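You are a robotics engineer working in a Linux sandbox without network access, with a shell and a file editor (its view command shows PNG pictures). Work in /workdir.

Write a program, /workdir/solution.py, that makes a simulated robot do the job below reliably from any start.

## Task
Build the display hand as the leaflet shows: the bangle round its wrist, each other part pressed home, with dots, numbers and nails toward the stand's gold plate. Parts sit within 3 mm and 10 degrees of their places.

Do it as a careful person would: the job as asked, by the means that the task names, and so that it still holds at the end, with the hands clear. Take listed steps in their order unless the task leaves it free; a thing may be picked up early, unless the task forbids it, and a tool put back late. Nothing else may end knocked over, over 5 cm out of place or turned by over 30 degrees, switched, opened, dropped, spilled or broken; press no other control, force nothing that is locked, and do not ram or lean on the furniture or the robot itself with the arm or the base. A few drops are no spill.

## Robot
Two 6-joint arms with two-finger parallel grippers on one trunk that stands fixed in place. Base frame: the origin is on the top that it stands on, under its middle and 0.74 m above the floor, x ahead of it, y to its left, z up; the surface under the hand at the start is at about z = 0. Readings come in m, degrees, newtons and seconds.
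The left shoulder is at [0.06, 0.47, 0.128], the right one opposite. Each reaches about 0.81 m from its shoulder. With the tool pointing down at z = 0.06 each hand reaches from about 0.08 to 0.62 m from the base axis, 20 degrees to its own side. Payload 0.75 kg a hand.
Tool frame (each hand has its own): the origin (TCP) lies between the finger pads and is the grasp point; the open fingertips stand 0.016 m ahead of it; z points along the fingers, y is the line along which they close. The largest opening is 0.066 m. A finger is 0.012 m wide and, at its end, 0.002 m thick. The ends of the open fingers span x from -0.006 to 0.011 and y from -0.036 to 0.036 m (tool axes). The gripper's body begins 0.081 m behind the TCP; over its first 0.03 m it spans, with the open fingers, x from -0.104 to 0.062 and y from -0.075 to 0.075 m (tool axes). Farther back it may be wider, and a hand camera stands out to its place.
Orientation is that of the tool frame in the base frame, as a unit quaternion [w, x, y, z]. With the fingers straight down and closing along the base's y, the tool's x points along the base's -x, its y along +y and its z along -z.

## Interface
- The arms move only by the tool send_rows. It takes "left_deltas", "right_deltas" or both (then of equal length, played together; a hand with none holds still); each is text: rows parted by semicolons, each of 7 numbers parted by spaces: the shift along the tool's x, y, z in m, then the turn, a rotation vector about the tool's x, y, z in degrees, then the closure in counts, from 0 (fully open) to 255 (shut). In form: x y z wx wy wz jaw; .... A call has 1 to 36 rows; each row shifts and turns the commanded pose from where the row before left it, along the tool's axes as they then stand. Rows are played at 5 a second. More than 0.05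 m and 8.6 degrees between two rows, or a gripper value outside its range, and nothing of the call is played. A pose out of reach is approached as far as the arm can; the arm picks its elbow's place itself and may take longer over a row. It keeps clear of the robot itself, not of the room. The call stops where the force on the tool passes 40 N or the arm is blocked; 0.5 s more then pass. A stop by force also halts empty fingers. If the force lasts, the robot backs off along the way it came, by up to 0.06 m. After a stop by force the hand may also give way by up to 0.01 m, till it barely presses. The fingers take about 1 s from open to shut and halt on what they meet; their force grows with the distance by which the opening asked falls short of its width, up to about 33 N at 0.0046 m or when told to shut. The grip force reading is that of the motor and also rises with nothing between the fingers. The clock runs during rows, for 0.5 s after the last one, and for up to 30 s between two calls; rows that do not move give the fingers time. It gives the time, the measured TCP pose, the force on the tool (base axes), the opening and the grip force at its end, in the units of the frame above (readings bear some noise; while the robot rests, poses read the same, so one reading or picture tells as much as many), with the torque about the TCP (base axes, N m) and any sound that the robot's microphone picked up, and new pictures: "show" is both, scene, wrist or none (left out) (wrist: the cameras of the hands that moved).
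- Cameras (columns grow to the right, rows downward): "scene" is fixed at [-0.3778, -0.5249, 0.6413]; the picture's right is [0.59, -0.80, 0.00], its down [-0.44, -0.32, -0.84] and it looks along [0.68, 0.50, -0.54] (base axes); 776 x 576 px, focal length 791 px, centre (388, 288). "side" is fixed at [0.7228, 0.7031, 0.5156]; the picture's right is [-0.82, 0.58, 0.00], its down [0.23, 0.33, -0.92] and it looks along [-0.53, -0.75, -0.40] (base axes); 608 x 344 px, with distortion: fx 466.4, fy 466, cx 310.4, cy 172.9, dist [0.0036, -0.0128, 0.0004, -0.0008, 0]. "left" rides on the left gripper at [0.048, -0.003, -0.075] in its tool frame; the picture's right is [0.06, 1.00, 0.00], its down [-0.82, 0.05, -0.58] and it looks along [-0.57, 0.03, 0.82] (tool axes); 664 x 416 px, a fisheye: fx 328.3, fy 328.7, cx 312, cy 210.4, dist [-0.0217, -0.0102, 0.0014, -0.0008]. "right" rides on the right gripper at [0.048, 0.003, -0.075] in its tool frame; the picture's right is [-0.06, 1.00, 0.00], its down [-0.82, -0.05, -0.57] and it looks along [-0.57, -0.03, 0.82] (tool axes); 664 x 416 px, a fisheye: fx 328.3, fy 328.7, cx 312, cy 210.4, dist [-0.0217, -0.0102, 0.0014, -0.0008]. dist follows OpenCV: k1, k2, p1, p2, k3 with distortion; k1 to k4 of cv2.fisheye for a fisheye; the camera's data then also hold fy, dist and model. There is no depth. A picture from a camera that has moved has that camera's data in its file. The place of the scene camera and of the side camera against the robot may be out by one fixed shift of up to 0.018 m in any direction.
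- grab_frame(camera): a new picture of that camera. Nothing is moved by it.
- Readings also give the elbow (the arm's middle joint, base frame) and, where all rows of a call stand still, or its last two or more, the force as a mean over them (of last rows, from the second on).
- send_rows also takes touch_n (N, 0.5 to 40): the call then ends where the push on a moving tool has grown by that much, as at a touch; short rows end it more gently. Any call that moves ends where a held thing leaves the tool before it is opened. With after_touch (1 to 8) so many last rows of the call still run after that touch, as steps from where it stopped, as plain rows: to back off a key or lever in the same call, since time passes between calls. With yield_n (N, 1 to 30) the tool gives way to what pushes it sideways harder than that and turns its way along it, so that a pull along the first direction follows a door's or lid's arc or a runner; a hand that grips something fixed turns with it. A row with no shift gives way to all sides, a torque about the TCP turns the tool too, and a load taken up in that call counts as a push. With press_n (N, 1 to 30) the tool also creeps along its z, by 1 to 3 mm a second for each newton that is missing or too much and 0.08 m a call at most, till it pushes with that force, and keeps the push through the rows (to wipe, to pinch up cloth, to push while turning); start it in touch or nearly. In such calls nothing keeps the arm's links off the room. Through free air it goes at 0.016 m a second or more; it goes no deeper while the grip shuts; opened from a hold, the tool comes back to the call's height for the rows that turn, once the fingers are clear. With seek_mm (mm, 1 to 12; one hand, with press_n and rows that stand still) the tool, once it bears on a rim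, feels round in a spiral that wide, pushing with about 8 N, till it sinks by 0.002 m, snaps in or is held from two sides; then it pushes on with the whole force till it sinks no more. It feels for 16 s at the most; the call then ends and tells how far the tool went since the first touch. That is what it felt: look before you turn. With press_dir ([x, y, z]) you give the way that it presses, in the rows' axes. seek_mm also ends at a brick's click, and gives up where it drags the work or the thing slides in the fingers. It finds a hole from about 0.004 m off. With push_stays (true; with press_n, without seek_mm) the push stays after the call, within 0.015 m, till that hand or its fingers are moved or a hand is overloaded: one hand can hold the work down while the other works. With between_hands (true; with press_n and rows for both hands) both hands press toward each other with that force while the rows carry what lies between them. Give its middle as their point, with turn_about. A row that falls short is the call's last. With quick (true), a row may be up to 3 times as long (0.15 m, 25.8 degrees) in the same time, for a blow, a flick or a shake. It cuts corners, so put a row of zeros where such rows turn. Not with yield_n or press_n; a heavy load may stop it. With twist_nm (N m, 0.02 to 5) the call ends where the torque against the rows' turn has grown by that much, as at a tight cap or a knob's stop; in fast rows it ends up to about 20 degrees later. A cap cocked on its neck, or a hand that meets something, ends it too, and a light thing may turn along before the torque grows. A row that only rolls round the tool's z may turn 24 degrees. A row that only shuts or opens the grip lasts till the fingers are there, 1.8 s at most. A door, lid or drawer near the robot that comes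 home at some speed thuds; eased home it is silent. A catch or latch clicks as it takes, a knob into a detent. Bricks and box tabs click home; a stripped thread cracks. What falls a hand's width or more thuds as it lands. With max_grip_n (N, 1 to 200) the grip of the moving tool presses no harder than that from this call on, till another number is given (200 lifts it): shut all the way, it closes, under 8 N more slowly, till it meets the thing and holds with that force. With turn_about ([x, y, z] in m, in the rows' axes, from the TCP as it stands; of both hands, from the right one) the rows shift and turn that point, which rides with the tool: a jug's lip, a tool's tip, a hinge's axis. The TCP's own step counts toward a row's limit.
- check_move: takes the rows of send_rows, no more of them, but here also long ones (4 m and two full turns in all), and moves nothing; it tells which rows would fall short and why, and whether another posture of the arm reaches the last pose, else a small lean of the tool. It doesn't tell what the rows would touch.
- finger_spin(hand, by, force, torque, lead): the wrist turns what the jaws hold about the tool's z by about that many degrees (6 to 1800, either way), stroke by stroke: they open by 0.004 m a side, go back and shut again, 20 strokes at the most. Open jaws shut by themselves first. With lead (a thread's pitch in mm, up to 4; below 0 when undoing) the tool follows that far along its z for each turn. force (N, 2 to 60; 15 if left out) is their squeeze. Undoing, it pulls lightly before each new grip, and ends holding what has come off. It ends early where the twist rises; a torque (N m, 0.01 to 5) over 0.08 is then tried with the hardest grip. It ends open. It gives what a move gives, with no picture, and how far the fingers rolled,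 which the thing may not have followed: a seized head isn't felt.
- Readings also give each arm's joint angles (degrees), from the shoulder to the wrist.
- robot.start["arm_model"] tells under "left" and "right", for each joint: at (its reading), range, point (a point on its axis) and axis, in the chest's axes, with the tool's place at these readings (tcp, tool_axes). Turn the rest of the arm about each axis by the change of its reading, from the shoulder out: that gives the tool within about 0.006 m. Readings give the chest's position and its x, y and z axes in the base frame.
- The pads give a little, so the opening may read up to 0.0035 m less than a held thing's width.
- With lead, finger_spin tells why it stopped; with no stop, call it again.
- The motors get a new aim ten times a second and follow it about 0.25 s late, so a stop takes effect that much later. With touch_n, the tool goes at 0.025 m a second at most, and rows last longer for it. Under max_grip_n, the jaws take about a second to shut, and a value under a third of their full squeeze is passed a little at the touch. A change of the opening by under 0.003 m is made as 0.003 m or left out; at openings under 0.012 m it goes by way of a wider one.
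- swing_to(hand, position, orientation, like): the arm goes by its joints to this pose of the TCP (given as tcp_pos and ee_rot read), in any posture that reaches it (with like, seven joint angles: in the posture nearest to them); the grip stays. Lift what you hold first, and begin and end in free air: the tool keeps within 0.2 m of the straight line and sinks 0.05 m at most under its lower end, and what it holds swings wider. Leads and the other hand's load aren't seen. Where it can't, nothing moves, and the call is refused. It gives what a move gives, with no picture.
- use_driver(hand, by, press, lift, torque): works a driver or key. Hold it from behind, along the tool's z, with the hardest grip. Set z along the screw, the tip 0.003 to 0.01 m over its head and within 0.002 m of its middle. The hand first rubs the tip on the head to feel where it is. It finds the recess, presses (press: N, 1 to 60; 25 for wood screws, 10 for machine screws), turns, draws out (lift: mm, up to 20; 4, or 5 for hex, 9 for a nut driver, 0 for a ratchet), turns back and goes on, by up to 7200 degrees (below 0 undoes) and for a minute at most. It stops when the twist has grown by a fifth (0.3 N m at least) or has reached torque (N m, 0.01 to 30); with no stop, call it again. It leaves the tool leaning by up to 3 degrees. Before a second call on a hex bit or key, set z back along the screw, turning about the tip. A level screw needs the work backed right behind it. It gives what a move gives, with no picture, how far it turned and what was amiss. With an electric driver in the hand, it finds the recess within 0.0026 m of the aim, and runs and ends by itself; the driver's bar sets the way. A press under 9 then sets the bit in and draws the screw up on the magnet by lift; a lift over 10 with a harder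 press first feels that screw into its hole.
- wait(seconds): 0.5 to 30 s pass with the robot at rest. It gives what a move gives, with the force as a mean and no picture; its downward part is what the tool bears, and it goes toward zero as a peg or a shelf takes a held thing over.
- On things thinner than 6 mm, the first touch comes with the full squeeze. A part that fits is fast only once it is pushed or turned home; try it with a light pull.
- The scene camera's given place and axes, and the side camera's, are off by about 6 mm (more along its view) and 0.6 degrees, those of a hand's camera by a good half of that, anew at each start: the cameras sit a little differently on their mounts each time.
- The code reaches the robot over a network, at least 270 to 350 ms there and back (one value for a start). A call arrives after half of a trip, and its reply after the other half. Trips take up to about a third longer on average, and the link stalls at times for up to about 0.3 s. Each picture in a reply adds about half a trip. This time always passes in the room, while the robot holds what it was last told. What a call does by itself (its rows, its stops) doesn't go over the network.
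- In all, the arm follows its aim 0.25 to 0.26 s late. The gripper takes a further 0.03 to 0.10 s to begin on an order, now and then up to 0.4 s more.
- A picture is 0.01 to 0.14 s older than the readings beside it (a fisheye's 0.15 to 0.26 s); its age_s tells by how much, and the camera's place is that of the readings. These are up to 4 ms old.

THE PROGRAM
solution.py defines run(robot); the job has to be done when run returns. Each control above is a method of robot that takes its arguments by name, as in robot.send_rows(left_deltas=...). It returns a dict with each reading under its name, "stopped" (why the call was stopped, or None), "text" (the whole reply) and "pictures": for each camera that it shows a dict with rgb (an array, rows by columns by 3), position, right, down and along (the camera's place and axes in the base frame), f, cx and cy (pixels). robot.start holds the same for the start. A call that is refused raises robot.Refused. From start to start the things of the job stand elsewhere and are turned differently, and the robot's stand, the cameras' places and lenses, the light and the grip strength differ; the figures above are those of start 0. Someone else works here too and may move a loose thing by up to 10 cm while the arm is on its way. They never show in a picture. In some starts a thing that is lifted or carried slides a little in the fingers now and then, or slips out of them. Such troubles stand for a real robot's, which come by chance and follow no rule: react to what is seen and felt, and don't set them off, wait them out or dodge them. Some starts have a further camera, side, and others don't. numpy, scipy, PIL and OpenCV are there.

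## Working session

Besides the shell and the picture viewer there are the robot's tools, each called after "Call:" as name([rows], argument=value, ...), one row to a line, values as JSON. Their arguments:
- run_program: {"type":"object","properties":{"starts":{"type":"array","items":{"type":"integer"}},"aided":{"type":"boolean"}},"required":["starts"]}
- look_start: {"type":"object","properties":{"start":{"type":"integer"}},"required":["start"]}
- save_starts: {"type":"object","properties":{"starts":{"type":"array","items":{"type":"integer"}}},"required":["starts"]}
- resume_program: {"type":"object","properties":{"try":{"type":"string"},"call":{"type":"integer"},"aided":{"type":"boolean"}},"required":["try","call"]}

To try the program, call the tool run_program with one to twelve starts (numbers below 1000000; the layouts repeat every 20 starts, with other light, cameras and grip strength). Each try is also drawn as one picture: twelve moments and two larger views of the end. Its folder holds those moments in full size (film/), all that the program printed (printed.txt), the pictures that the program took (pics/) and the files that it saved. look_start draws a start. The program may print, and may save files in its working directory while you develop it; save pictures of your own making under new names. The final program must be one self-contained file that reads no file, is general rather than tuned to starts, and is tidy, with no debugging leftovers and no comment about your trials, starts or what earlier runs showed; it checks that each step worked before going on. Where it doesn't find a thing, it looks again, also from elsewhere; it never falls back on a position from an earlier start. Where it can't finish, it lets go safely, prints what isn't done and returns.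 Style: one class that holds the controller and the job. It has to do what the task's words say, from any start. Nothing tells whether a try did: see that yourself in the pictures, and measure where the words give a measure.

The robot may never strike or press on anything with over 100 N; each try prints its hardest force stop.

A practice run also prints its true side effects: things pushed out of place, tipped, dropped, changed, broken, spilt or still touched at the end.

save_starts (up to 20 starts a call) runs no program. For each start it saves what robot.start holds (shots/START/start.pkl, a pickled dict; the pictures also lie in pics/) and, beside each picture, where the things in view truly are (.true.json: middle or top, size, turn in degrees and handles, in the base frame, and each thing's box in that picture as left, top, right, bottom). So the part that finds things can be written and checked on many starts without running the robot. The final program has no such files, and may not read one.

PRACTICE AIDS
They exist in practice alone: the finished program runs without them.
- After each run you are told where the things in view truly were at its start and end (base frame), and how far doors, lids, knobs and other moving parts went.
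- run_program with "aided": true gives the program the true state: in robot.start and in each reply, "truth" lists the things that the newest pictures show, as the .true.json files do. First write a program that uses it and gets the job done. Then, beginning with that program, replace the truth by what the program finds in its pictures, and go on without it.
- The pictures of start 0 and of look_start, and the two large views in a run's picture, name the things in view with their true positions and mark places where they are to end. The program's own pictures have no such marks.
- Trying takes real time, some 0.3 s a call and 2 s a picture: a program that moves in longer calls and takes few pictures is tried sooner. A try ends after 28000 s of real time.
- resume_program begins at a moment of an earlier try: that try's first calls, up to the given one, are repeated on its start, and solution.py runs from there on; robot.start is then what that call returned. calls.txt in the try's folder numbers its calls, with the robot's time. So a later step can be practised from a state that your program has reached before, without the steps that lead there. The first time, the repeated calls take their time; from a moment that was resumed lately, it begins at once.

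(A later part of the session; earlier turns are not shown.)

Call:
run_program(starts=[921,922,923,924,925,926,927,928,929,930,931,932])

```text
start 921: the program ran to its end; ended at 1241 s after 623 calls; force stops 0; side effects: none; picture: runs/041_start921/film.png
truly, at the start (base frame, m): hand stand middle [0.264, -0.015, 0.017], turned -160.0 degrees; jade bangle middle [0.22, 0.286, 0.01], turned -80.0 degrees; wrist piece middle [0.236, 0.187, 0.032], turned -80.0 degrees; palm piece middle [0.331, 0.256, 0.046], turned -80.0 degrees; thumb piece middle [0.336, -0.267, 0.031], turned -77.0 degrees; index finger piece middle [0.312, -0.158, 0.038], turned -77.0 degrees; middle finger piece middle [0.344, -0.303, 0.044], turned -77.0 degrees; ring finger piece middle [0.32, -0.195, 0.041], turned -77.0 degrees; little finger piece middle [0.328, -0.231, 0.033], turned -77.0 degrees; red nail tip middle [0.232, -0.214, 0.021], turned -77.0 degrees; pink nail tip middle [0.256, -0.323, 0.021], turned -77.0 degrees; gold nail tip middle [0.224, -0.178, 0.021], turned -77.0 degrees; purple nail tip middle [0.24, -0.25, 0.021], turned -77.0 degrees; teal nail tip middle [0.248, -0.287, 0.021], turned -77.0 degrees; white finger tray middle [0.279, -0.242, 0.009], turned -77.0 degrees; grey hand part tray middle [0.272, 0.246, 0.006], turned -80.0 degrees
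truly, at the end (base frame, m): hand stand middle [0.264, -0.015, 0.017], turned -160.0 degrees; jade bangle middle [0.266, -0.015, 0.024], turned 13.0 degrees; wrist piece middle [0.265, -0.016, 0.046], turned -159.0 degrees; palm piece middle [0.276, -0.012, 0.1], turned -160.0 degrees; thumb piece middle [0.317, 0.004, 0.118], turned -161.0 degrees; index finger piece middle [0.294, -0.005, 0.163], turned -160.0 degrees; middle finger piece middle [0.275, -0.012, 0.17], turned -160.0 degrees; ring finger piece middle [0.255, -0.019, 0.166], turned -159.0 degrees; little finger piece middle [0.235, -0.027, 0.158], turned -160.0 degrees; red nail tip middle [0.317, 0.004, 0.152], turned -160.0 degrees; pink nail tip middle [0.294, -0.004, 0.204], turned -161.0 degrees; gold nail tip middle [0.275, -0.012, 0.217], turned -163.0 degrees; purple nail tip middle [0.255, -0.019, 0.21], turned -160.0 degrees; teal nail tip middle [0.235, -0.026, 0.194], turned -158.0 degrees; grey hand part tray middle [0.272, 0.246, 0.006], turned -80.0 degrees; white finger tray middle [0.281, -0.242, 0.009], turned -78.0 degrees

start 922: the program ran to its end; ended at 1090 s after 560 calls; force stops 0; side effects: none; picture: runs/041_start922/film.png
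truly, at the start (base frame, m): hand stand middle [0.151, 0.002, 0.017], turned -5.0 degrees; jade bangle middle [0.19, 0.317, 0.01], turned -96.0 degrees; wrist piece middle [0.179, 0.218, 0.032], turned -96.0 degrees; palm piece middle [0.289, 0.258, 0.046], turned -96.0 degrees; thumb piece middle [0.284, -0.275, 0.031], turned -87.0 degrees; index finger piece middle [0.278, -0.164, 0.038], turned -87.0 degrees; middle finger piece middle [0.285, -0.312, 0.044], turned -87.0 degrees; ring finger piece middle [0.28, -0.201, 0.041], turned -87.0 degrees; little finger piece middle [0.282, -0.238, 0.033], turned -87.0 degrees; red nail tip middle [0.189, -0.205, 0.021], turned -87.0 degrees; pink nail tip middle [0.195, -0.316, 0.021], turned -87.0 degrees; gold nail tip middle [0.188, -0.168, 0.021], turned -87.0 degrees; purple nail tip middle [0.191, -0.242, 0.021], turned -87.0 degrees; teal nail tip middle [0.193, -0.279, 0.021], turned -87.0 degrees; display hand leaflet middle [0.485, -0.222, 0.133], turned -86.0 degrees; white finger tray middle [0.232, -0.24, 0.009], turned -87.0 degrees
truly, at the end (base frame, m): hand stand middle [0.151, 0.002, 0.017], turned -5.0 degrees; jade bangle middle [0.151, 0.002, 0.024], turned 71.0 degrees; wrist piece middle [0.151, 0.003, 0.046], turned -5.0 degrees; palm piece middle [0.139, 0.004, 0.1], turned -5.0 degrees; thumb piece middle [0.095, 0.008, 0.118], turned -4.0 degrees; index finger piece middle [0.119, 0.006, 0.163], turned -5.0 degrees; middle finger piece middle [0.14, 0.004, 0.17], turned -4.0 degrees; ring finger piece middle [0.161, 0.002, 0.166], turned -5.0 degrees; little finger piece middle [0.182, 0.001, 0.158], turned -2.0 degrees; red nail tip middle [0.095, 0.007, 0.152], turned -6.0 degrees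; pink nail tip middle [0.119, 0.005, 0.204], turned -2.0 degrees; gold nail tip middle [0.14, 0.004, 0.217], turned -4.0 degrees; purple nail tip middle [0.161, 0.002, 0.21], turned -5.0 degrees; teal nail tip middle [0.182, 0.0, 0.194], turned -3.0 degrees; grey hand part tray middle [0.229, 0.265, 0.006], turned -96.0 degrees; white finger tray middle [0.232, -0.241, 0.009], turned -87.0 degrees

start 923: the program ran to its end; ended at 1346 s after 685 calls; force stops 0; side effects: none; picture: runs/041_start923/film.png
truly, at the start (base frame, m): hand stand middle [0.206, -0.017, 0.017], turned 3.0 degrees; jade bangle middle [0.213, 0.293, 0.01], turned -86.0 degrees; wrist piece middle [0.22, 0.193, 0.032], turned -86.0 degrees; palm piece middle [0.321, 0.251, 0.046], turned -86.0 degrees; thumb piece middle [0.324, -0.287, 0.031], turned -91.0 degrees; index finger piece middle [0.325, -0.176, 0.038], turned -91.0 degrees; middle finger piece middle [0.324, -0.324, 0.044], turned -91.0 degrees; ring finger piece middle [0.325, -0.213, 0.041], turned -91.0 degrees; little finger piece middle [0.324, -0.25, 0.033], turned -91.0 degrees; red nail tip middle [0.234, -0.213, 0.021], turned -91.0 degrees; pink nail tip middle [0.233, -0.324, 0.021], turned -91.0 degrees; gold nail tip middle [0.234, -0.176, 0.021], turned -91.0 degrees; purple nail tip middle [0.234, -0.25, 0.021], turned -91.0 degrees; teal nail tip middle [0.233, -0.287, 0.021], turned -91.0 degrees; white finger tray middle [0.274, -0.25, 0.009], turned -91.0 degrees; grey hand part tray middle [0.261, 0.248, 0.006], turned -86.0 degrees
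truly, at the end (base frame, m): hand stand middle [0.206, -0.018, 0.017], turned 3.0 degrees; jade bangle middle [0.205, -0.018, 0.024], turned -26.0 degrees; wrist piece middle [0.206, -0.017, 0.046], turned 3.0 degrees; palm piece middle [0.195, -0.018, 0.1], turned 3.0 degrees; thumb piece middle [0.15, -0.02, 0.118], turned 4.0 degrees; index finger piece middle [0.175, -0.019, 0.163], turned 2.0 degrees; middle finger piece middle [0.196, -0.018, 0.17], turned 1.0 degrees; ring finger piece middle [0.217, -0.017, 0.166], turned 3.0 degrees; little finger piece middle [0.238, -0.015, 0.158], turned 5.0 degrees; red nail tip middle [0.15, -0.021, 0.152], turned 1.0 degrees; pink nail tip middle [0.175, -0.019, 0.204], turned 4.0 degrees; gold nail tip middle [0.196, -0.019, 0.217], turned 4.0 degrees; purple nail tip middle [0.217, -0.017, 0.21], turned 2.0 degrees; teal nail tip middle [0.238, -0.016, 0.194], turned 6.0 degrees; white finger tray middle [0.275, -0.251, 0.009], turned -90.0 degrees; grey hand part tray middle [0.261, 0.248, 0.006], turned -86.0 degrees

start 924: the program ran to its end; ended at 1342 s after 639 calls; force stops 0; side effects: none; picture: runs/041_start924/film.png
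truly, at the start (base frame, m): hand stand middle [0.285, 0.019, 0.017], turned 87.0 degrees; jade bangle middle [0.28, 0.364, 0.01], turned -86.0 degrees; wrist piece middle [0.288, 0.265, 0.032], turned -86.0 degrees; palm piece middle [0.388, 0.324, 0.046], turned -86.0 degrees; thumb piece middle [0.385, -0.242, 0.031], turned -90.0 degrees; index finger piece middle [0.384, -0.131, 0.038], turned -90.0 degrees; middle finger piece middle [0.386, -0.279, 0.044], turned -90.0 degrees; ring finger piece middle [0.385, -0.168, 0.041], turned -90.0 degrees; little finger piece middle [0.385, -0.205, 0.033], turned -90.0 degrees; red nail tip middle [0.294, -0.168, 0.021], turned -90.0 degrees; pink nail tip middle [0.295, -0.279, 0.021], turned -90.0 degrees; gold nail tip middle [0.294, -0.131, 0.021], turned -90.0 degrees; purple nail tip middle [0.294, -0.205, 0.021], turned -90.0 degrees; teal nail tip middle [0.295, -0.242, 0.021], turned -90.0 degrees; white finger tray middle [0.335, -0.205, 0.009], turned -90.0 degrees; display hand leaflet middle [0.594, -0.19, 0.133], turned -92.0 degrees
truly, at the end (base frame, m): hand stand middle [0.284, 0.019, 0.017], turned 87.0 degrees; jade bangle middle [0.285, 0.02, 0.024], turned 174.0 degrees; wrist piece middle [0.284, 0.019, 0.046], turned 87.0 degrees; palm piece middle [0.283, 0.007, 0.1], turned 87.0 degrees; thumb piece middle [0.281, -0.037, 0.118], turned 87.0 degrees; index finger piece middle [0.282, -0.013, 0.163], turned 88.0 degrees; middle finger piece middle [0.283, 0.008, 0.17], turned 87.0 degrees; ring finger piece middle [0.284, 0.029, 0.166], turned 87.0 degrees; little finger piece middle [0.285, 0.05, 0.158], turned 88.0 degrees; red nail tip middle [0.281, -0.037, 0.152], turned 88.0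 degrees; pink nail tip middle [0.282, -0.013, 0.204], turned 87.0 degrees; gold nail tip middle [0.283, 0.008, 0.217], turned 88.0 degrees; purple nail tip middle [0.284, 0.029, 0.21], turned 89.0 degrees; teal nail tip middle [0.286, 0.05, 0.194], turned 86.0 degrees; grey hand part tray middle [0.328, 0.32, 0.006], turned -86.0 degrees; white finger tray middle [0.337, -0.205, 0.009], turned -90.0 degrees

start 925: the program ran to its end; ended at 1272 s after 590 calls; force stops 0; side effects: none; picture: runs/041_start925/film.png
truly, at the start (base frame, m): hand stand middle [0.255, -0.001, 0.017], turned 79.0 degrees; jade bangle middle [0.265, 0.304, 0.01], turned -86.0 degrees; wrist piece middle [0.272, 0.205, 0.032], turned -86.0 degrees; palm piece middle [0.373, 0.264, 0.046], turned -86.0 degrees; thumb piece middle [0.356, -0.291, 0.031], turned -95.0 degrees; index finger piece middle [0.366, -0.181, 0.038], turned -95.0 degrees; middle finger piece middle [0.353, -0.328, 0.044], turned -95.0 degrees; ring finger piece middle [0.363, -0.217, 0.041], turned -95.0 degrees; little finger piece middle [0.36, -0.254, 0.033], turned -95.0 degrees; red nail tip middle [0.272, -0.21, 0.021], turned -95.0 degrees; pink nail tip middle [0.263, -0.321, 0.021], turned -95.0 degrees; gold nail tip middle [0.275, -0.173, 0.021], turned -95.0 degrees; purple nail tip middle [0.269, -0.247, 0.021], turned -95.0 degrees; teal nail tip middle [0.266, -0.284, 0.021], turned -95.0 degrees; white finger tray middle [0.31, -0.25, 0.009], turned -95.0 degrees; grey hand part tray middle [0.313, 0.26, 0.006], turned -86.0 degrees
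truly, at the end (base frame, m): hand stand middle [0.255, -0.001, 0.017], turned 79.0 degrees; jade bangle middle [0.254, -0.001, 0.024], turned 145.0 degrees; wrist piece middle [0.254, -0.001, 0.046], turned 79.0 degrees; palm piece middle [0.252, -0.013, 0.1], turned 79.0 degrees; thumb piece middle [0.243, -0.056, 0.118], turned 79.0 degrees; index finger piece middle [0.248, -0.032, 0.163], turned 80.0 degrees; middle finger piece middle [0.252, -0.011, 0.17], turned 79.0 degrees; ring finger piece middle [0.256, 0.009, 0.166], turned 79.0 degrees; little finger piece middle [0.26, 0.03, 0.158], turned 80.0 degrees; red nail tip middle [0.244, -0.056, 0.153], turned 80.0 degrees; pink nail tip middle [0.248, -0.032, 0.205], turned 77.0 degrees; gold nail tip middle [0.252, -0.012, 0.217], turned 79.0 degrees; purple nail tip middle [0.256, 0.009, 0.21], turned 81.0 degrees; teal nail tip middle [0.26, 0.03, 0.194], turned 80.0 degrees; grey hand part tray middle [0.313, 0.26, 0.006], turned -86.0 degrees; white finger tray middle [0.312, -0.25, 0.009], turned -95.0 degrees

start 926: the program ran to its end; ended at 1189 s after 621 calls; force stops 0; side effects: none; picture: runs/041_start926/film.png
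truly, at the start (base frame, m): hand stand middle [0.272, -0.026, 0.017], turned -83.0 degrees; jade bangle middle [0.227, 0.298, 0.01], turned -99.0 degrees; wrist piece middle [0.212, 0.2, 0.032], turned -99.0 degrees; palm piece middle [0.324, 0.235, 0.046], turned -99.0 degrees; thumb piece middle [0.328, -0.279, 0.031], turned -79.0 degrees; index finger piece middle [0.306, -0.17, 0.038], turned -79.0 degrees; middle finger piece middle [0.335, -0.315, 0.044], turned -79.0 degrees; ring finger piece middle [0.313, -0.206, 0.041], turned -79.0 degrees; little finger piece middle [0.32, -0.243, 0.033], turned -79.0 degrees; red nail tip middle [0.224, -0.224, 0.021], turned -79.0 degrees; pink nail tip middle [0.246, -0.333, 0.021], turned -79.0 degrees; gold nail tip middle [0.217, -0.188, 0.021], turned -79.0 degrees; purple nail tip middle [0.231, -0.261, 0.021], turned -79.0 degrees; teal nail tip middle [0.239, -0.297, 0.021], turned -79.0 degrees; pink staff t-shirt middle [0.434, 0.496, 0.049], its own corners (two of the hem, then the upper outer ends) [[0.558, 0.501, 0.013], [0.423, 0.499, 0.005], [0.535, 0.571, 0.005], [0.508, 0.434, 0.005]], the middle of its top edge [0.297, 0.526, 0.006], 12% lying open; shirt basket middle [0.425, 0.5, 0.035], turned -90.0 degrees
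truly, at the end (base frame, m): hand stand middle [0.273, -0.027, 0.017], turned -85.0 degrees; jade bangle middle [0.272, -0.026, 0.024], turned 19.0 degrees; wrist piece middle [0.273, -0.027, 0.046], turned -85.0 degrees; palm piece middle [0.272, -0.016, 0.1], turned -85.0 degrees; thumb piece middle [0.268, 0.029, 0.118], turned -85.0 degrees; index finger piece middle [0.27, 0.004, 0.163], turned -85.0 degrees; middle finger piece middle [0.272, -0.017, 0.17], turned -85.0 degrees; ring finger piece middle [0.274, -0.038, 0.166], turned -86.0 degrees; little finger piece middle [0.276, -0.059, 0.158], turned -86.0 degrees; red nail tip middle [0.268, 0.028, 0.152], turned -86.0 degrees; pink nail tip middle [0.27, 0.004, 0.204], turned -84.0 degrees; gold nail tip middle [0.272, -0.018, 0.217], turned -88.0 degrees; purple nail tip middle [0.273, -0.038, 0.21], turned -86.0 degrees; teal nail tip middle [0.276, -0.059, 0.194], turned -82.0 degrees; white finger tray middle [0.272, -0.253, 0.009], turned -79.0 degrees; grey hand part tray middle [0.265, 0.245, 0.006], turned -99.0 degrees

start 927: the program ran to its end; ended at 1964 s after 828 calls; force stops 7, the hardest at 58 N; side effects: none; picture: runs/041_start927/film.png
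truly, at the start (base frame, m): hand stand middle [0.233, 0.008, 0.017], turned 66.0 degrees; jade bangle middle [0.236, 0.312, 0.01], turned -92.0 degrees; wrist piece middle [0.232, 0.212, 0.032], turned -92.0 degrees; palm piece middle [0.339, 0.259, 0.046], turned -92.0 degrees; thumb piece middle [0.328, -0.27, 0.031], turned -77.0 degrees; index finger piece middle [0.303, -0.162, 0.038], turned -77.0 degrees; middle finger piece middle [0.336, -0.306, 0.044], turned -77.0 degrees; ring finger piece middle [0.311, -0.198, 0.041], turned -77.0 degrees; little finger piece middle [0.319, -0.234, 0.033], turned -77.0 degrees; red nail tip middle [0.223, -0.218, 0.021], turned -77.0 degrees; pink nail tip middle [0.248, -0.326, 0.021], turned -77.0 degrees; gold nail tip middle [0.214, -0.182, 0.021], turned -77.0 degrees; purple nail tip middle [0.231, -0.254, 0.021], turned -77.0 degrees; teal nail tip middle [0.24, -0.29, 0.021], turned -77.0 degrees; display hand leaflet middle [0.539, -0.213, 0.133], turned -90.0 degrees; white finger tray middle [0.271, -0.245, 0.009], turned -77.0 degrees
truly, at the end (base frame, m): hand stand middle [0.233, 0.008, 0.017], turned 67.0 degrees; jade bangle middle [0.233, 0.009, 0.024], turned 157.0 degrees; wrist piece middle [0.232, 0.008, 0.046], turned 67.0 degrees; palm piece middle [0.228, -0.003, 0.1], turned 67.0 degrees; thumb piece middle [0.21, -0.043, 0.118], turned 67.0 degrees; index finger piece middle [0.22, -0.021, 0.163], turned 66.0 degrees; middle finger piece middle [0.228, -0.002, 0.17], turned 67.0 degrees; ring finger piece middle [0.236, 0.018, 0.166], turned 66.0 degrees; little finger piece middle [0.245, 0.037, 0.158], turned 67.0 degrees; red nail tip middle [0.211, -0.044, 0.152], turned 67.0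 degrees; pink nail tip middle [0.22, -0.021, 0.204], turned 64.0 degrees; gold nail tip middle [0.228, -0.002, 0.217], turned 71.0 degrees; purple nail tip middle [0.236, 0.017, 0.211], turned 65.0 degrees; teal nail tip middle [0.245, 0.037, 0.194], turned 65.0 degrees; grey hand part tray middle [0.281, 0.262, 0.006], turned -92.0 degrees; white finger tray middle [0.272, -0.245, 0.009], turned -77.0 degrees
palm: it slipped out of the jaws
palm: the hand met something
palm: the hand met something
palm: the hand met something
palm: the hand met something
palm: the hand met something
palm: the hand met something
palm: the hand met something

start 928: the program ran to its end; ended at 1097 s after 555 calls; force stops 0; side effects: none; picture: runs/041_start928/film.png
truly, at the start (base frame, m): hand stand middle [0.189, -0.05, 0.017], turned -24.0 degrees; jade bangle middle [0.225, 0.244, 0.01], turned -89.0 degrees; wrist piece middle [0.227, 0.144, 0.032], turned -89.0 degrees; palm piece middle [0.331, 0.198, 0.046], turned -89.0 degrees; thumb piece middle [0.311, -0.337, 0.031], turned -85.0 degrees; index finger piece middle [0.301, -0.227, 0.038], turned -85.0 degrees; middle finger piece middle [0.315, -0.374, 0.044], turned -85.0 degrees; ring finger piece middle [0.304, -0.264, 0.041], turned -85.0 degrees; little finger piece middle [0.308, -0.301, 0.033], turned -85.0 degrees; red nail tip middle [0.214, -0.272, 0.021], turned -85.0 degrees; pink nail tip middle [0.225, -0.383, 0.021], turned -85.0 degrees; gold nail tip middle [0.21, -0.236, 0.021], turned -85.0 degrees; purple nail tip middle [0.217, -0.309, 0.021], turned -85.0 degrees; teal nail tip middle [0.221, -0.346, 0.021], turned -85.0 degrees; pink staff t-shirt middle [0.434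, 0.446, 0.049], its own corners (two of the hem, then the upper outer ends) [[0.558, 0.451, 0.013], [0.422, 0.449, 0.005], [0.535, 0.521, 0.005], [0.508, 0.384, 0.005]], the middle of its top edge [0.297, 0.477, 0.006], 12% lying open; shirt basket middle [0.425, 0.45, 0.035], turned -90.0 degrees
truly, at the end (base frame, m): hand stand middle [0.189, -0.05, 0.017], turned -24.0 degrees; jade bangle middle [0.188, -0.05, 0.024], turned -55.0 degrees; wrist piece middle [0.189, -0.049, 0.046], turned -24.0 degrees; palm piece middle [0.179, -0.045, 0.1], turned -23.0 degrees; thumb piece middle [0.138, -0.027, 0.118], turned -24.0 degrees; index finger piece middle [0.16, -0.037, 0.163], turned -24.0 degrees; middle finger piece middle [0.18, -0.045, 0.17], turned -23.0 degrees; ring finger piece middle [0.199, -0.054, 0.166], turned -24.0 degrees; little finger piece middle [0.218, -0.062, 0.158], turned -24.0 degrees; red nail tip middle [0.138, -0.028, 0.152], turned -25.0 degrees; pink nail tip middle [0.16, -0.037, 0.204], turned -24.0 degrees; gold nail tip middle [0.179, -0.046, 0.217], turned -23.0 degrees; purple nail tip middle [0.199, -0.054, 0.21], turned -25.0 degrees; teal nail tip middle [0.218, -0.062, 0.195], turned -20.0 degrees; white finger tray middle [0.259, -0.307, 0.009], turned -84.0 degrees; grey hand part tray middle [0.27, 0.197, 0.006], turned -89.0 degrees

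start 929: the program ran to its end; ended at 1388 s after 670 calls; force stops 1, the hardest at 42 N; side effects: none; picture: runs/041_start929/film.png
truly, at the start (base frame, m): hand stand middle [0.288, 0.046, 0.017], turned 130.0 degrees; jade bangle middle [0.278, 0.365, 0.01], turned -100.0 degrees; wrist piece middle [0.261, 0.266, 0.032], turned -100.0 degrees; palm piece middle [0.373, 0.299, 0.046], turned -100.0 degrees; thumb piece middle [0.368, -0.229, 0.031], turned -85.0 degrees; index finger piece middle [0.359, -0.119, 0.038], turned -85.0 degrees; middle finger piece middle [0.372, -0.266, 0.044], turned -85.0 degrees; ring finger piece middle [0.362, -0.155, 0.041], turned -85.0 degrees; little finger piece middle [0.365, -0.192, 0.033], turned -85.0 degrees; red nail tip middle [0.272, -0.163, 0.021], turned -85.0 degrees; pink nail tip middle [0.281, -0.274, 0.021], turned -85.0 degrees; gold nail tip middle [0.268, -0.126, 0.021], turned -85.0 degrees; purple nail tip middle [0.275, -0.2, 0.021], turned -85.0 degrees; teal nail tip middle [0.278, -0.237, 0.021], turned -85.0 degrees; white finger tray middle [0.315, -0.197, 0.009], turned -85.0 degrees; grey hand part tray middle [0.314, 0.31, 0.006], turned -100.0 degrees
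truly, at the end (base frame, m): hand stand middle [0.289, 0.043, 0.017], turned 125.0 degrees; jade bangle middle [0.289, 0.044, 0.024], turned 113.0 degrees; wrist piece middle [0.288, 0.042, 0.046], turned 126.0 degrees; palm piece middle [0.295, 0.033, 0.1], turned 126.0 degrees; thumb piece middle [0.321, -0.003, 0.118], turned 127.0 degrees; index finger piece middle [0.306, 0.017, 0.163], turned 126.0 degrees; middle finger piece middle [0.294, 0.034, 0.17], turned 126.0 degrees; ring finger piece middle [0.282, 0.051, 0.166], turned 126.0 degrees; little finger piece middle [0.27, 0.068, 0.158], turned 126.0 degrees; red nail tip middle [0.321, -0.003, 0.152], turned 128.0 degrees; pink nail tip middle [0.307, 0.017, 0.204], turned 128.0 degrees; gold nail tip middle [0.294, 0.034, 0.217], turned 127.0 degrees; purple nail tip middle [0.282, 0.051, 0.21], turned 126.0 degrees; teal nail tip middle [0.27, 0.068, 0.194], turned 127.0 degrees; grey hand part tray middle [0.313, 0.31, 0.006], turned -100.0 degrees; white finger tray middle [0.315, -0.197, 0.009], turned -85.0 degrees

start 930: the program ran to its end; ended at 1239 s after 604 calls; force stops 0; side effects: none; picture: runs/041_start930/film.png
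truly, at the start (base frame, m): hand stand middle [0.299, -0.009, 0.017], turned 26.0 degrees; jade bangle middle [0.233, 0.296, 0.01], turned -90.0 degrees; wrist piece middle [0.233, 0.196, 0.032], turned -90.0 degrees; palm piece middle [0.338, 0.248, 0.046], turned -90.0 degrees; thumb piece middle [0.323, -0.267, 0.031], turned -84.0 degrees; index finger piece middle [0.311, -0.157, 0.038], turned -84.0 degrees; middle finger piece middle [0.327, -0.304, 0.044], turned -84.0 degrees; ring finger piece middle [0.315, -0.194, 0.041], turned -84.0 degrees; little finger piece middle [0.319, -0.23, 0.033], turned -84.0 degrees; red nail tip middle [0.225, -0.204, 0.021], turned -84.0 degrees; pink nail tip middle [0.237, -0.314, 0.021], turned -84.0 degrees; gold nail tip middle [0.221, -0.167, 0.021], turned -84.0 degrees; purple nail tip middle [0.229, -0.24, 0.021], turned -84.0 degrees; teal nail tip middle [0.233, -0.277, 0.021], turned -84.0 degrees; white finger tray middle [0.269, -0.236, 0.009], turned -84.0 degrees; display hand leaflet middle [0.539, -0.158, 0.133], turned -93.0 degrees
truly, at the end (base frame, m): hand stand middle [0.299, -0.009, 0.017], turned 27.0 degrees; jade bangle middle [0.299, -0.009, 0.024], turned -36.0 degrees; wrist piece middle [0.299, -0.008, 0.046], turned 27.0 degrees; palm piece middle [0.288, -0.013, 0.1], turned 26.0 degrees; thumb piece middle [0.248, -0.032, 0.118], turned 26.0 degrees; index finger piece middle [0.27, -0.022, 0.163], turned 25.0 degrees; middle finger piece middle [0.289, -0.013, 0.17], turned 26.0 degrees; ring finger piece middle [0.308, -0.003, 0.166], turned 26.0 degrees; little finger piece middle [0.327, 0.006, 0.158], turned 26.0 degrees; red nail tip middle [0.248, -0.033, 0.152], turned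 25.0 degrees; pink nail tip middle [0.271, -0.022, 0.204], turned 27.0 degrees; gold nail tip middle [0.289, -0.013, 0.217], turned 26.0 degrees; purple nail tip middle [0.308, -0.004, 0.211], turned 26.0 degrees; teal nail tip middle [0.327, 0.005, 0.194], turned 23.0 degrees; grey hand part tray middle [0.278, 0.248, 0.006], turned -90.0 degrees; white finger tray middle [0.271, -0.236, 0.009], turned -84.0 degrees
bangle: the jaws missed it

start 931: the program ran to its end; ended at 1351 s after 649 calls; force stops 0; side effects: none; picture: runs/041_start931/film.png
truly, at the start (base frame, m): hand stand middle [0.31, -0.058, 0.017], turned 62.0 degrees; jade bangle middle [0.297, 0.257, 0.01], turned -107.0 degrees; wrist piece middle [0.268, 0.161, 0.032], turned -107.0 degrees; palm piece middle [0.383, 0.18, 0.046], turned -107.0 degrees; thumb piece middle [0.379, -0.324, 0.031], turned -82.0 degrees; index finger piece middle [0.364, -0.214, 0.038], turned -82.0 degrees; middle finger piece middle [0.384, -0.361, 0.044], turned -82.0 degrees; ring finger piece middle [0.369, -0.251, 0.041], turned -82.0 degrees; little finger piece middle [0.374, -0.288, 0.033], turned -82.0 degrees; red nail tip middle [0.279, -0.263, 0.021], turned -82.0 degrees; pink nail tip middle [0.294, -0.373, 0.021], turned -82.0 degrees; gold nail tip middle [0.274, -0.227, 0.021], turned -82.0 degrees; purple nail tip middle [0.284, -0.3, 0.021], turned -82.0 degrees; teal nail tip middle [0.289, -0.337, 0.021], turned -82.0 degrees; pink staff t-shirt middle [0.484, 0.446, 0.049], its own corners (two of the hem, then the upper outer ends) [[0.608, 0.451, 0.013], [0.472, 0.449, 0.005], [0.585, 0.521, 0.005], [0.558, 0.384, 0.005]], the middle of its top edge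 [0.347, 0.477, 0.006], 12% lying open; shirt basket middle [0.475, 0.45, 0.035], turned -90.0 degrees
truly, at the end (base frame, m): hand stand middle [0.31, -0.057, 0.017], turned 62.0 degrees; jade bangle middle [0.31, -0.057, 0.024], turned -166.0 degrees; wrist piece middle [0.309, -0.057, 0.046], turned 62.0 degrees; palm piece middle [0.303, -0.067, 0.1], turned 62.0 degrees; thumb piece middle [0.282, -0.106, 0.118], turned 62.0 degrees; index finger piece middle [0.294, -0.085, 0.163], turned 62.0 degrees; middle finger piece middle [0.304, -0.066, 0.17], turned 63.0 degrees; ring finger piece middle [0.314, -0.048, 0.166], turned 61.0 degrees; little finger piece middle [0.324, -0.029, 0.158], turned 63.0 degrees; red nail tip middle [0.283, -0.106, 0.153], turned 63.0 degrees; pink nail tip middle [0.294, -0.085, 0.205], turned 61.0 degrees; gold nail tip middle [0.304, -0.067, 0.217], turned 59.0 degrees; purple nail tip middle [0.314, -0.048, 0.211], turned 62.0 degrees; teal nail tip middle [0.324, -0.029, 0.194], turned 62.0 degrees; white finger tray middle [0.324, -0.294, 0.009], turned -82.0 degrees; grey hand part tray middle [0.326, 0.198, 0.006], turned -107.0 degrees
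palm: a move leads out of reach

start 932: the program ran to its end; ended at 1114 s after 575 calls; force stops 0; side effects: none; picture: runs/041_start932/film.png
truly, at the start (base frame, m): hand stand middle [0.263, 0.051, 0.017], turned -16.0 degrees; jade bangle middle [0.224, 0.336, 0.01], turned -80.0 degrees; wrist piece middle [0.242, 0.237, 0.032], turned -80.0 degrees; palm piece middle [0.336, 0.307, 0.046], turned -80.0 degrees; thumb piece middle [0.33, -0.243, 0.031], turned -85.0 degrees; index finger piece middle [0.32, -0.132, 0.038], turned -85.0 degrees; middle finger piece middle [0.333, -0.28, 0.044], turned -85.0 degrees; ring finger piece middle [0.323, -0.169, 0.041], turned -85.0 degrees; little finger piece middle [0.326, -0.206, 0.033], turned -85.0 degrees; red nail tip middle [0.233, -0.177, 0.021], turned -85.0 degrees; pink nail tip middle [0.243, -0.288, 0.021], turned -85.0 degrees; gold nail tip middle [0.229, -0.14, 0.021], turned -85.0 degrees; purple nail tip middle [0.236, -0.214, 0.021], turned -85.0 degrees; teal nail tip middle [0.239, -0.251, 0.021], turned -85.0 degrees; white finger tray middle [0.276, -0.21, 0.009], turned -85.0 degrees; display hand leaflet middle [0.525, -0.175, 0.133], turned -92.0 degrees
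truly, at the end (base frame, m): hand stand middle [0.262, 0.052, 0.017], turned -16.0 degrees; jade bangle middle [0.261, 0.052, 0.024], turned -35.0 degrees; wrist piece middle [0.262, 0.053, 0.046], turned -16.0 degrees; palm piece middle [0.251, 0.056, 0.1], turned -16.0 degrees; thumb piece middle [0.209, 0.068, 0.118], turned -17.0 degrees; index finger piece middle [0.232, 0.061, 0.163], turned -16.0 degrees; middle finger piece middle [0.252, 0.055, 0.17], turned -16.0 degrees; ring finger piece middle [0.273, 0.05, 0.166], turned -15.0 degrees; little finger piece middle [0.293, 0.044, 0.158], turned -16.0 degrees; red nail tip middle [0.208, 0.067, 0.152], turned -16.0 degrees; pink nail tip middle [0.232, 0.06, 0.204], turned -16.0 degrees; gold nail tip middle [0.252, 0.055, 0.218], turned -19.0 degrees; purple nail tip middle [0.272, 0.049, 0.21], turned -17.0 degrees; teal nail tip middle [0.293, 0.044, 0.194], turned -15.0 degrees; grey hand part tray middle [0.277, 0.296, 0.006], turned -79.0 degrees; white finger tray middle [0.276, -0.211, 0.009], turned -85.0 degrees
```

```bash
cd /workdir && grep -v -E "s (send_rows|swing_to|grab_frame)$" runs/041_start927/calls.txt | head -30; echo; grep -v -E "s (send_rows|swing_to|grab_frame)$" runs/041_start929/calls.txt | head; ls runs/041_start927/film; sed -n 330,590p src/e_core.py
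```

```text
00_0s.png
01_63s.png
02_100s.png
03_169s.png
04_297s.png
05_435s.png
06_699s.png
07_925s.png
08_1146s.png
09_1419s.png
10_1662s.png
11_1964s.png
        for known, side in ((arm.rising, 1), (arm.falling, -1)) if arm.anchored else ():
            known += (side * run > 2 * DEG) * 0.3 * np.clip(lag - known, -0.6 * DEG, 0.6 * DEG)

    def play(self, commands):
        if not self.send(list(commands) + [commands[-1]]):
            raise RuntimeError("the hand met something")

    def eased(self, start, end):
        """Shares of a move from rest to rest, one for each row."""
        step = step_to(start, end)
        rows = 1 + int(1.5 * max(np.linalg.norm(step[:3]) / 0.012, np.linalg.norm(step[3:]) / (7 * DEG)))
        return (1 - np.cos(np.linspace(0, np.pi, rows + 1)[1:])) / 2

    def line(self, poses):
        """Joint angles that take the jaws in straight lines through poses."""
        joints, start, path = self.arm.joints, self.pose(self.arm.jaws), []
        for end in poses:
            for share in self.eased(start, end):
                joints = self.joints_for(self.arm, moved(start, share * step_to(start, end)), joints)
                if joints is None:
                    raise RuntimeError("a move leads out of reach")
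                path.append(joints)
            start = end
        return path

    def go(self, *poses):
        self.drive(self.line(poses))

    def altered(self, command, motion):
        """A joint command after a rigid motion of the jaws in the room."""
        command = self.joints_for(self.arm, motion @ self.jaws_at(self.arm, command), command)
        if command is None:
            raise RuntimeError("a move leads out of reach")
        return command

    def dip(self, command):
        """Rises over a command and comes down on it. The joints stick and slip by millimetres, but
        when they always come from the same side they always stop equally far from their command."""
        outward = self.pose(self.arm.jaws)[:3, 3] - self.arm.chain.shoulder[:3, 3]
        axes = np.array([UP, unit(np.cross(UP, outward))]) * MM
        self.play([self.altered(command, frame(shift @ axes)) for shift in np.array(
            [(5, 0), (10, 3), (10, 5), (10, 5), (7.5, 3), (5, 1), (2.5, 0), (0, 0)])])

    def settle(self, name, goal, within):
        """After a dip, dips again till a frame that rides on the jaws has stopped at a pose. The
        shoulder sticks most, so the last millimetres are made up by leaning the wrist a little."""
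        for _ in range(8):
            pose = self.pose(name)
            miss, turn = goal[:3, 3] - pose[:3, 3], pose[:3, :3] @ step_to(pose, goal)[3:]
            self.note('  miss', name, miss / MM, turn / DEG)  #dbg
            level = abs(miss[2]) < 2.5 * MM
            if np.hypot(*miss[:2]) < within and level and np.abs(turn).max() < 1.3 * DEG:
                return
            shift = miss * (0.85, 0.85, 0 if level else 0.7)
            lever = pose[:3, 3] - apply(self.pose(self.arm.jaws), WRIST)
            lean = np.cross(lever, shift * (1, 1, 0)) / (lever @ lever)
            motion = frame(pose[:3, 3] + shift, lean if np.abs(turn - lean).max() < DEG else turn)
            self.dip(self.altered(self.arm.asked, motion @ frame(-pose[:3, 3])))

    def sink(self, name, level, pace):
        """Goes on down after a dip till a frame has reached a height or is held up."""
        arm, stalls = self.arm, 0
        for _ in range(30):
            height = self.pose(name)[2, 3]
            if height < level + 1 * MM or stalls > (1.7 * pace if arm.force[2] < 14 else 0) or self.snapped:
                return
            step = np.clip(0.6 * (height - level), 1.3 * MM, pace)
            self.play([self.altered(arm.asked, frame(-UP * step * share)) for share in (0.5, 1)])
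            stalls = stalls + step if height - self.pose(name)[2, 3] < 0.25 * step else 0

    def bend(self, arm, joints, point):
        """What the joint commands must lead by for each newton of push straight down at a point."""
        tool, rates = forward(arm.chain, joints + arm.bias)
        tool = self.nodes[arm.hand + " base"].pose @ tool
        spot = inverse(tool) @ frame(point)
        return -(adjoint(inverse(spot)) @ rates)[2] / STIFFNESS

    def push(self, name, goal, hopeless):
        """Presses a part down, harder and harder till it snaps home, then eases off. Pushed aslant it
        would jam, so the wrist leans against any drift of the jaws."""
        arm, force = self.arm, 0
        aim = apply(self.pose(arm.jaws), PINCH) + (goal - self.pose(name))[:3, 3] / 2
        for count in range(15):
            wrist, pinch = apply(self.pose(arm.jaws), [WRIST, PINCH])
            lever, miss = pinch - wrist, (aim - pinch) * (1, 1, 0)
            if self.snapped or force > 40 or np.linalg.norm(miss) > 4 * MM or count and hopeless():
                break
            more = 4.5 * (np.linalg.norm(miss) < 1.3 * MM)
            force += more
            command = self.altered(arm.asked, frame(wrist, np.cross(lever, miss) / (lever @ lever))
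                                   @ frame(-wrist)) + more * self.bend(arm, arm.joints, pinch)
            if not self.send([(arm.asked + command) / 2, command, command]):
                break
            self.note('  push', step_to(self.seat(name), self.pose(name)) / U, 'F', arm.force, 'w %.1f' % (arm.width / MM), force, 'off %.1f' % (np.hypot(*(aim - apply(self.pose(arm.jaws), PINCH))[:2]) / MM))  #dbg
        if arm.anchored:
            self.play(np.linspace(arm.asked, self.relaxed(), 4)[1:])

    def grip(self, opening):
        arm = self.arm
        arm.opening = opening
        self.send([arm.asked])

    # ------------------------------------------------------------ keeping clear

    def obstacles(self, without=None):
        """Points on the robot's trunk and on all parts; a lost one counts where it was last seen."""
        self.last_seen.update({name: self.pose(name) for name in self.known()})
        return np.concatenate([TRUNK] + [apply(pose, self.parts[name].shape.cloud)
                                         for name, pose in self.last_seen.items() if name != without])

    def beyond(self, points):
        """How far points lie outside the space over the work, where other things may stand."""
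        (x, y, z), (ahead, left, right) = np.transpose(points), self.bounds
        aside = np.maximum(y - left, -y - right)
        return np.max([np.minimum(x - z / 3 - ahead, 0.28 - z), 0 * z,
                       np.min([aside, 0.08 + 0.7 * aside - z, 0.17 - z], 0)], 0)

    def stake_out(self):
        """Notes where the parts were set out. The work reaches a little past those places."""
        for name in self.known():
            if self.nodes[name].parent is None and name not in self.strayed:
                self.homes[name] = self.pose(name)
                x, y, _ = apply(self.homes[name], self.parts[name].shape.cloud).T
                self.bounds = np.maximum(self.bounds, np.max([x, y, -y], 1) + 0.055)

    def bulk(self, width, name=None, held=None):
        """The convex bodies that move with the jaws, each with its pose on them."""
        bodies = [(hull, np.eye(4)) for hull in gripper_hulls(width)]
        if name:
            bodies += [(hull, held) for _, hull in self.parts[name].shape.hulls]
        return bodies

    def load_of(self, width):
        """The same for the hand as it is: with what it holds, or else with the jaws at a width."""
        if self.load is None:
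            return self.bulk(width)
        return self.bulk(self.move.width, self.load, self.pose(self.load, self.arm.jaws))

    def way_out(self, arm, pose, bulk, cloud):
        """Poses that lead the jaws in straight lines from this one into free air; None if none do.
        A short retreat is best; a deep slot is rather left sideways."""
        joints = self.reaches(arm, pose)
        if joints is None:
            return None
        least = min(clearance(pose, bulk, cloud) - 1 * MM, 2.5 * MM)
        homeward = arm.chain.shoulder[:3, 3] - pose[:3, 3]
        around = sorted(unit(np.array([(np.cos(a), np.sin(a), 0.3) for a in np.arange(24) * np.pi / 12])),
                        key=lambda way: -way @ homeward)

        def free(start):
            return clearance(start, bulk, cloud) >= least and self.reaches(arm, start, joints) is not None

        def leave(start, way, longest, floor, points):
            for distance in np.arange(4, longest + 1, 4) * MM:
                there = shifted(start, way * distance)
                room = clearance(there, bulk, points)
                if room < floor:
                    return None
                if room >= ROOM:
                    return there if self.reaches(arm, there, joints) is not None else None
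            return None

        there = leave(pose, retreat(pose), 52, least, cloud)
        if there is not None:
            return [there]
        starts = list(takewhile(free, (shifted(pose, UP * rise * MM) for rise in range(0, 60, 4))))
        taller = np.r_[cloud, cloud + UP * 4 * MM]  # going sideways, the arm may sag
        for start in starts[3::3] + starts[:1]:
            for floor in (max(clearance(start, bulk, taller) - 0.5 * MM, least), least):
                for way in around + [UP, -pose[:3, 2]]:
                    there = leave(start, way, 96, floor, taller)
                    if there is not None:
                        return [start, there]
        return None

    def wriggle(self, pose, wanted):
        """Poses that lead on from this one, each by the small move that gains the jaws most room."""
        arm, random, way = self.arm, np.random.default_rng(0), [pose]
        bulk, cloud = self.load_of(arm.opening), self.obstacles(self.load)
        while len(way) < 20 and clearance(way[-1], bulk, cloud) < wanted:
            steps = unit(random.normal(size=(60, 6))) * ([6 * MM] * 3 + [3 * DEG] * 3)
            options = [moved(way[-1], step) for step in steps]
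            way.append(max([option for option in options if self.reaches(arm, option) is not None],
                           key=lambda option: clearance(option, bulk, cloud) + 0.3 * option[2, 3],
                           default=way[-1]))
        return way

    def outside(self, pose):
        """The way out from a pose for the jaws as they are."""
        arm = self.arm
        way = self.way_out(arm, pose, self.load_of(arm.opening), self.obstacles(self.load))
        return way or self.wriggle(pose, ROOM)

    def travel(self, goal):
        """Moves through free air to a pose of the jaws, round whatever stands between."""
        arm = self.arm
        if not arm.anchored:
            self.anchor(self.relaxed())
        bulk, cloud = self.load_of(max(arm.width, arm.opening)), self.obstacles(self.load)
        ends = [(self.pose(arm.jaws), arm.joints), (goal, self.reaches(arm, goal))]
        if ends[1][1] is None:
            raise RuntimeError("a place is out of reach")
        least = min([clearance(pose, bulk, cloud) for pose, _ in ends] + [ROOM]) - 2 * MM
        outmost = max(self.beyond(apply(pose, EXTREMES)).max() for pose, _ in ends)
        detours = []
        for pose, joints in ends:
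            home = unit((arm.chain.shoulder[:3, 3] - pose[:3, 3]) * (1, 1, 0))
            axes = np.array([home, np.cross(UP, home), UP]) * MM
            stops = [self.reaches(arm, shifted(pose, shift @ axes), joints) for shift in np.array([
                (0, 0, 30), (0, 0, 70), (0, 0, 130), (60, 0, 30), (110, 0, 70), (30, 80, 20),
                (30, -80, 20), (100, 100, 30), (100, -100, 30)])]
            detours.append([joints] + [stop for stop in stops if stop is not None])
        routes = [(arm.joints, first, second, ends[1][1]) for first, second in product(*detours)]
        routes.sort(key=lambda route: np.linalg.norm(np.diff(route, axis=0)[:, :3], axis=1).sum())
        free = {}

        def passes(joints, spare):
            pose = self.jaws_at(arm, joints)
            return (self.beyond(apply(pose, EXTREMES)).max() < outmost + 10 * MM
                    and clearance(pose, bulk, cloud) >= least + spare
                    and forearm_clears(arm.chain, joints, cloud))

        def leg_is_free(leg, start, end, spare):
            key = (leg, start.tobytes(), end.tobytes())
            if key not in free:
                steps = 2 + int(np.abs((end - start) * (1, 1, 1, 0.4, 0.4, 0.2)).max() / (1.2 * DEG))
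                free[key] = all(passes(start + share * (end - start), 4 * spare * min(share, 1 - share, 0.25))
                                for share in np.linspace(0, 1, steps))
            return free[key]

        for route in routes:
            legs = list(zip(route, route[1:]))
            spare = min(15 * MM, np.abs(route[2] - route[1])[:3].max() * 0.03)
            if all(leg_is_free(k, *legs[k], spare * (k == 1)) for k in (0, 2, 1)):
                break
        else:
            raise RuntimeError("no free way")
        path, care = [], 2.5 if outmost or self.load else 1.4
        for start, end in legs:
            if np.any(start != end):
                rows = 2 + int(care * np.abs((end - start) / (5, 6, 7, 8, 8, 8)).max() / DEG)
                path += [start + (end - start) * (1 - np.cos(a)) / 2
                         for a in np.linspace(0, np.pi, rows + 1)[1:]]
        self.drive(path)
        arrived = np.abs(arm.asked - arm.joints).max() < 6 * DEG
        self.anchor(arm.asked if arrived else self.relaxed())

    def withdraw(self):
        self.go(*self.outside(self.pose(self.arm.jaws)))

    def park(self):
        self.travel(frame((0.25, 0.31 * self.arm.side, 0.22)) @ pointing(-30 * self.arm.side * DEG))

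    def use(self, arm):
        """Lets an arm work, once the other one is out of its way. It takes its bearings on the stand."""
        if arm is not self.arm:
            self.park()
            self.arm = arm
            if "stand" in self.found:
                self.vantage(self.pose("stand")[:3, 3] + UP * 58 * MM, 0.3, 30, -55 * arm.side * DEG)
```

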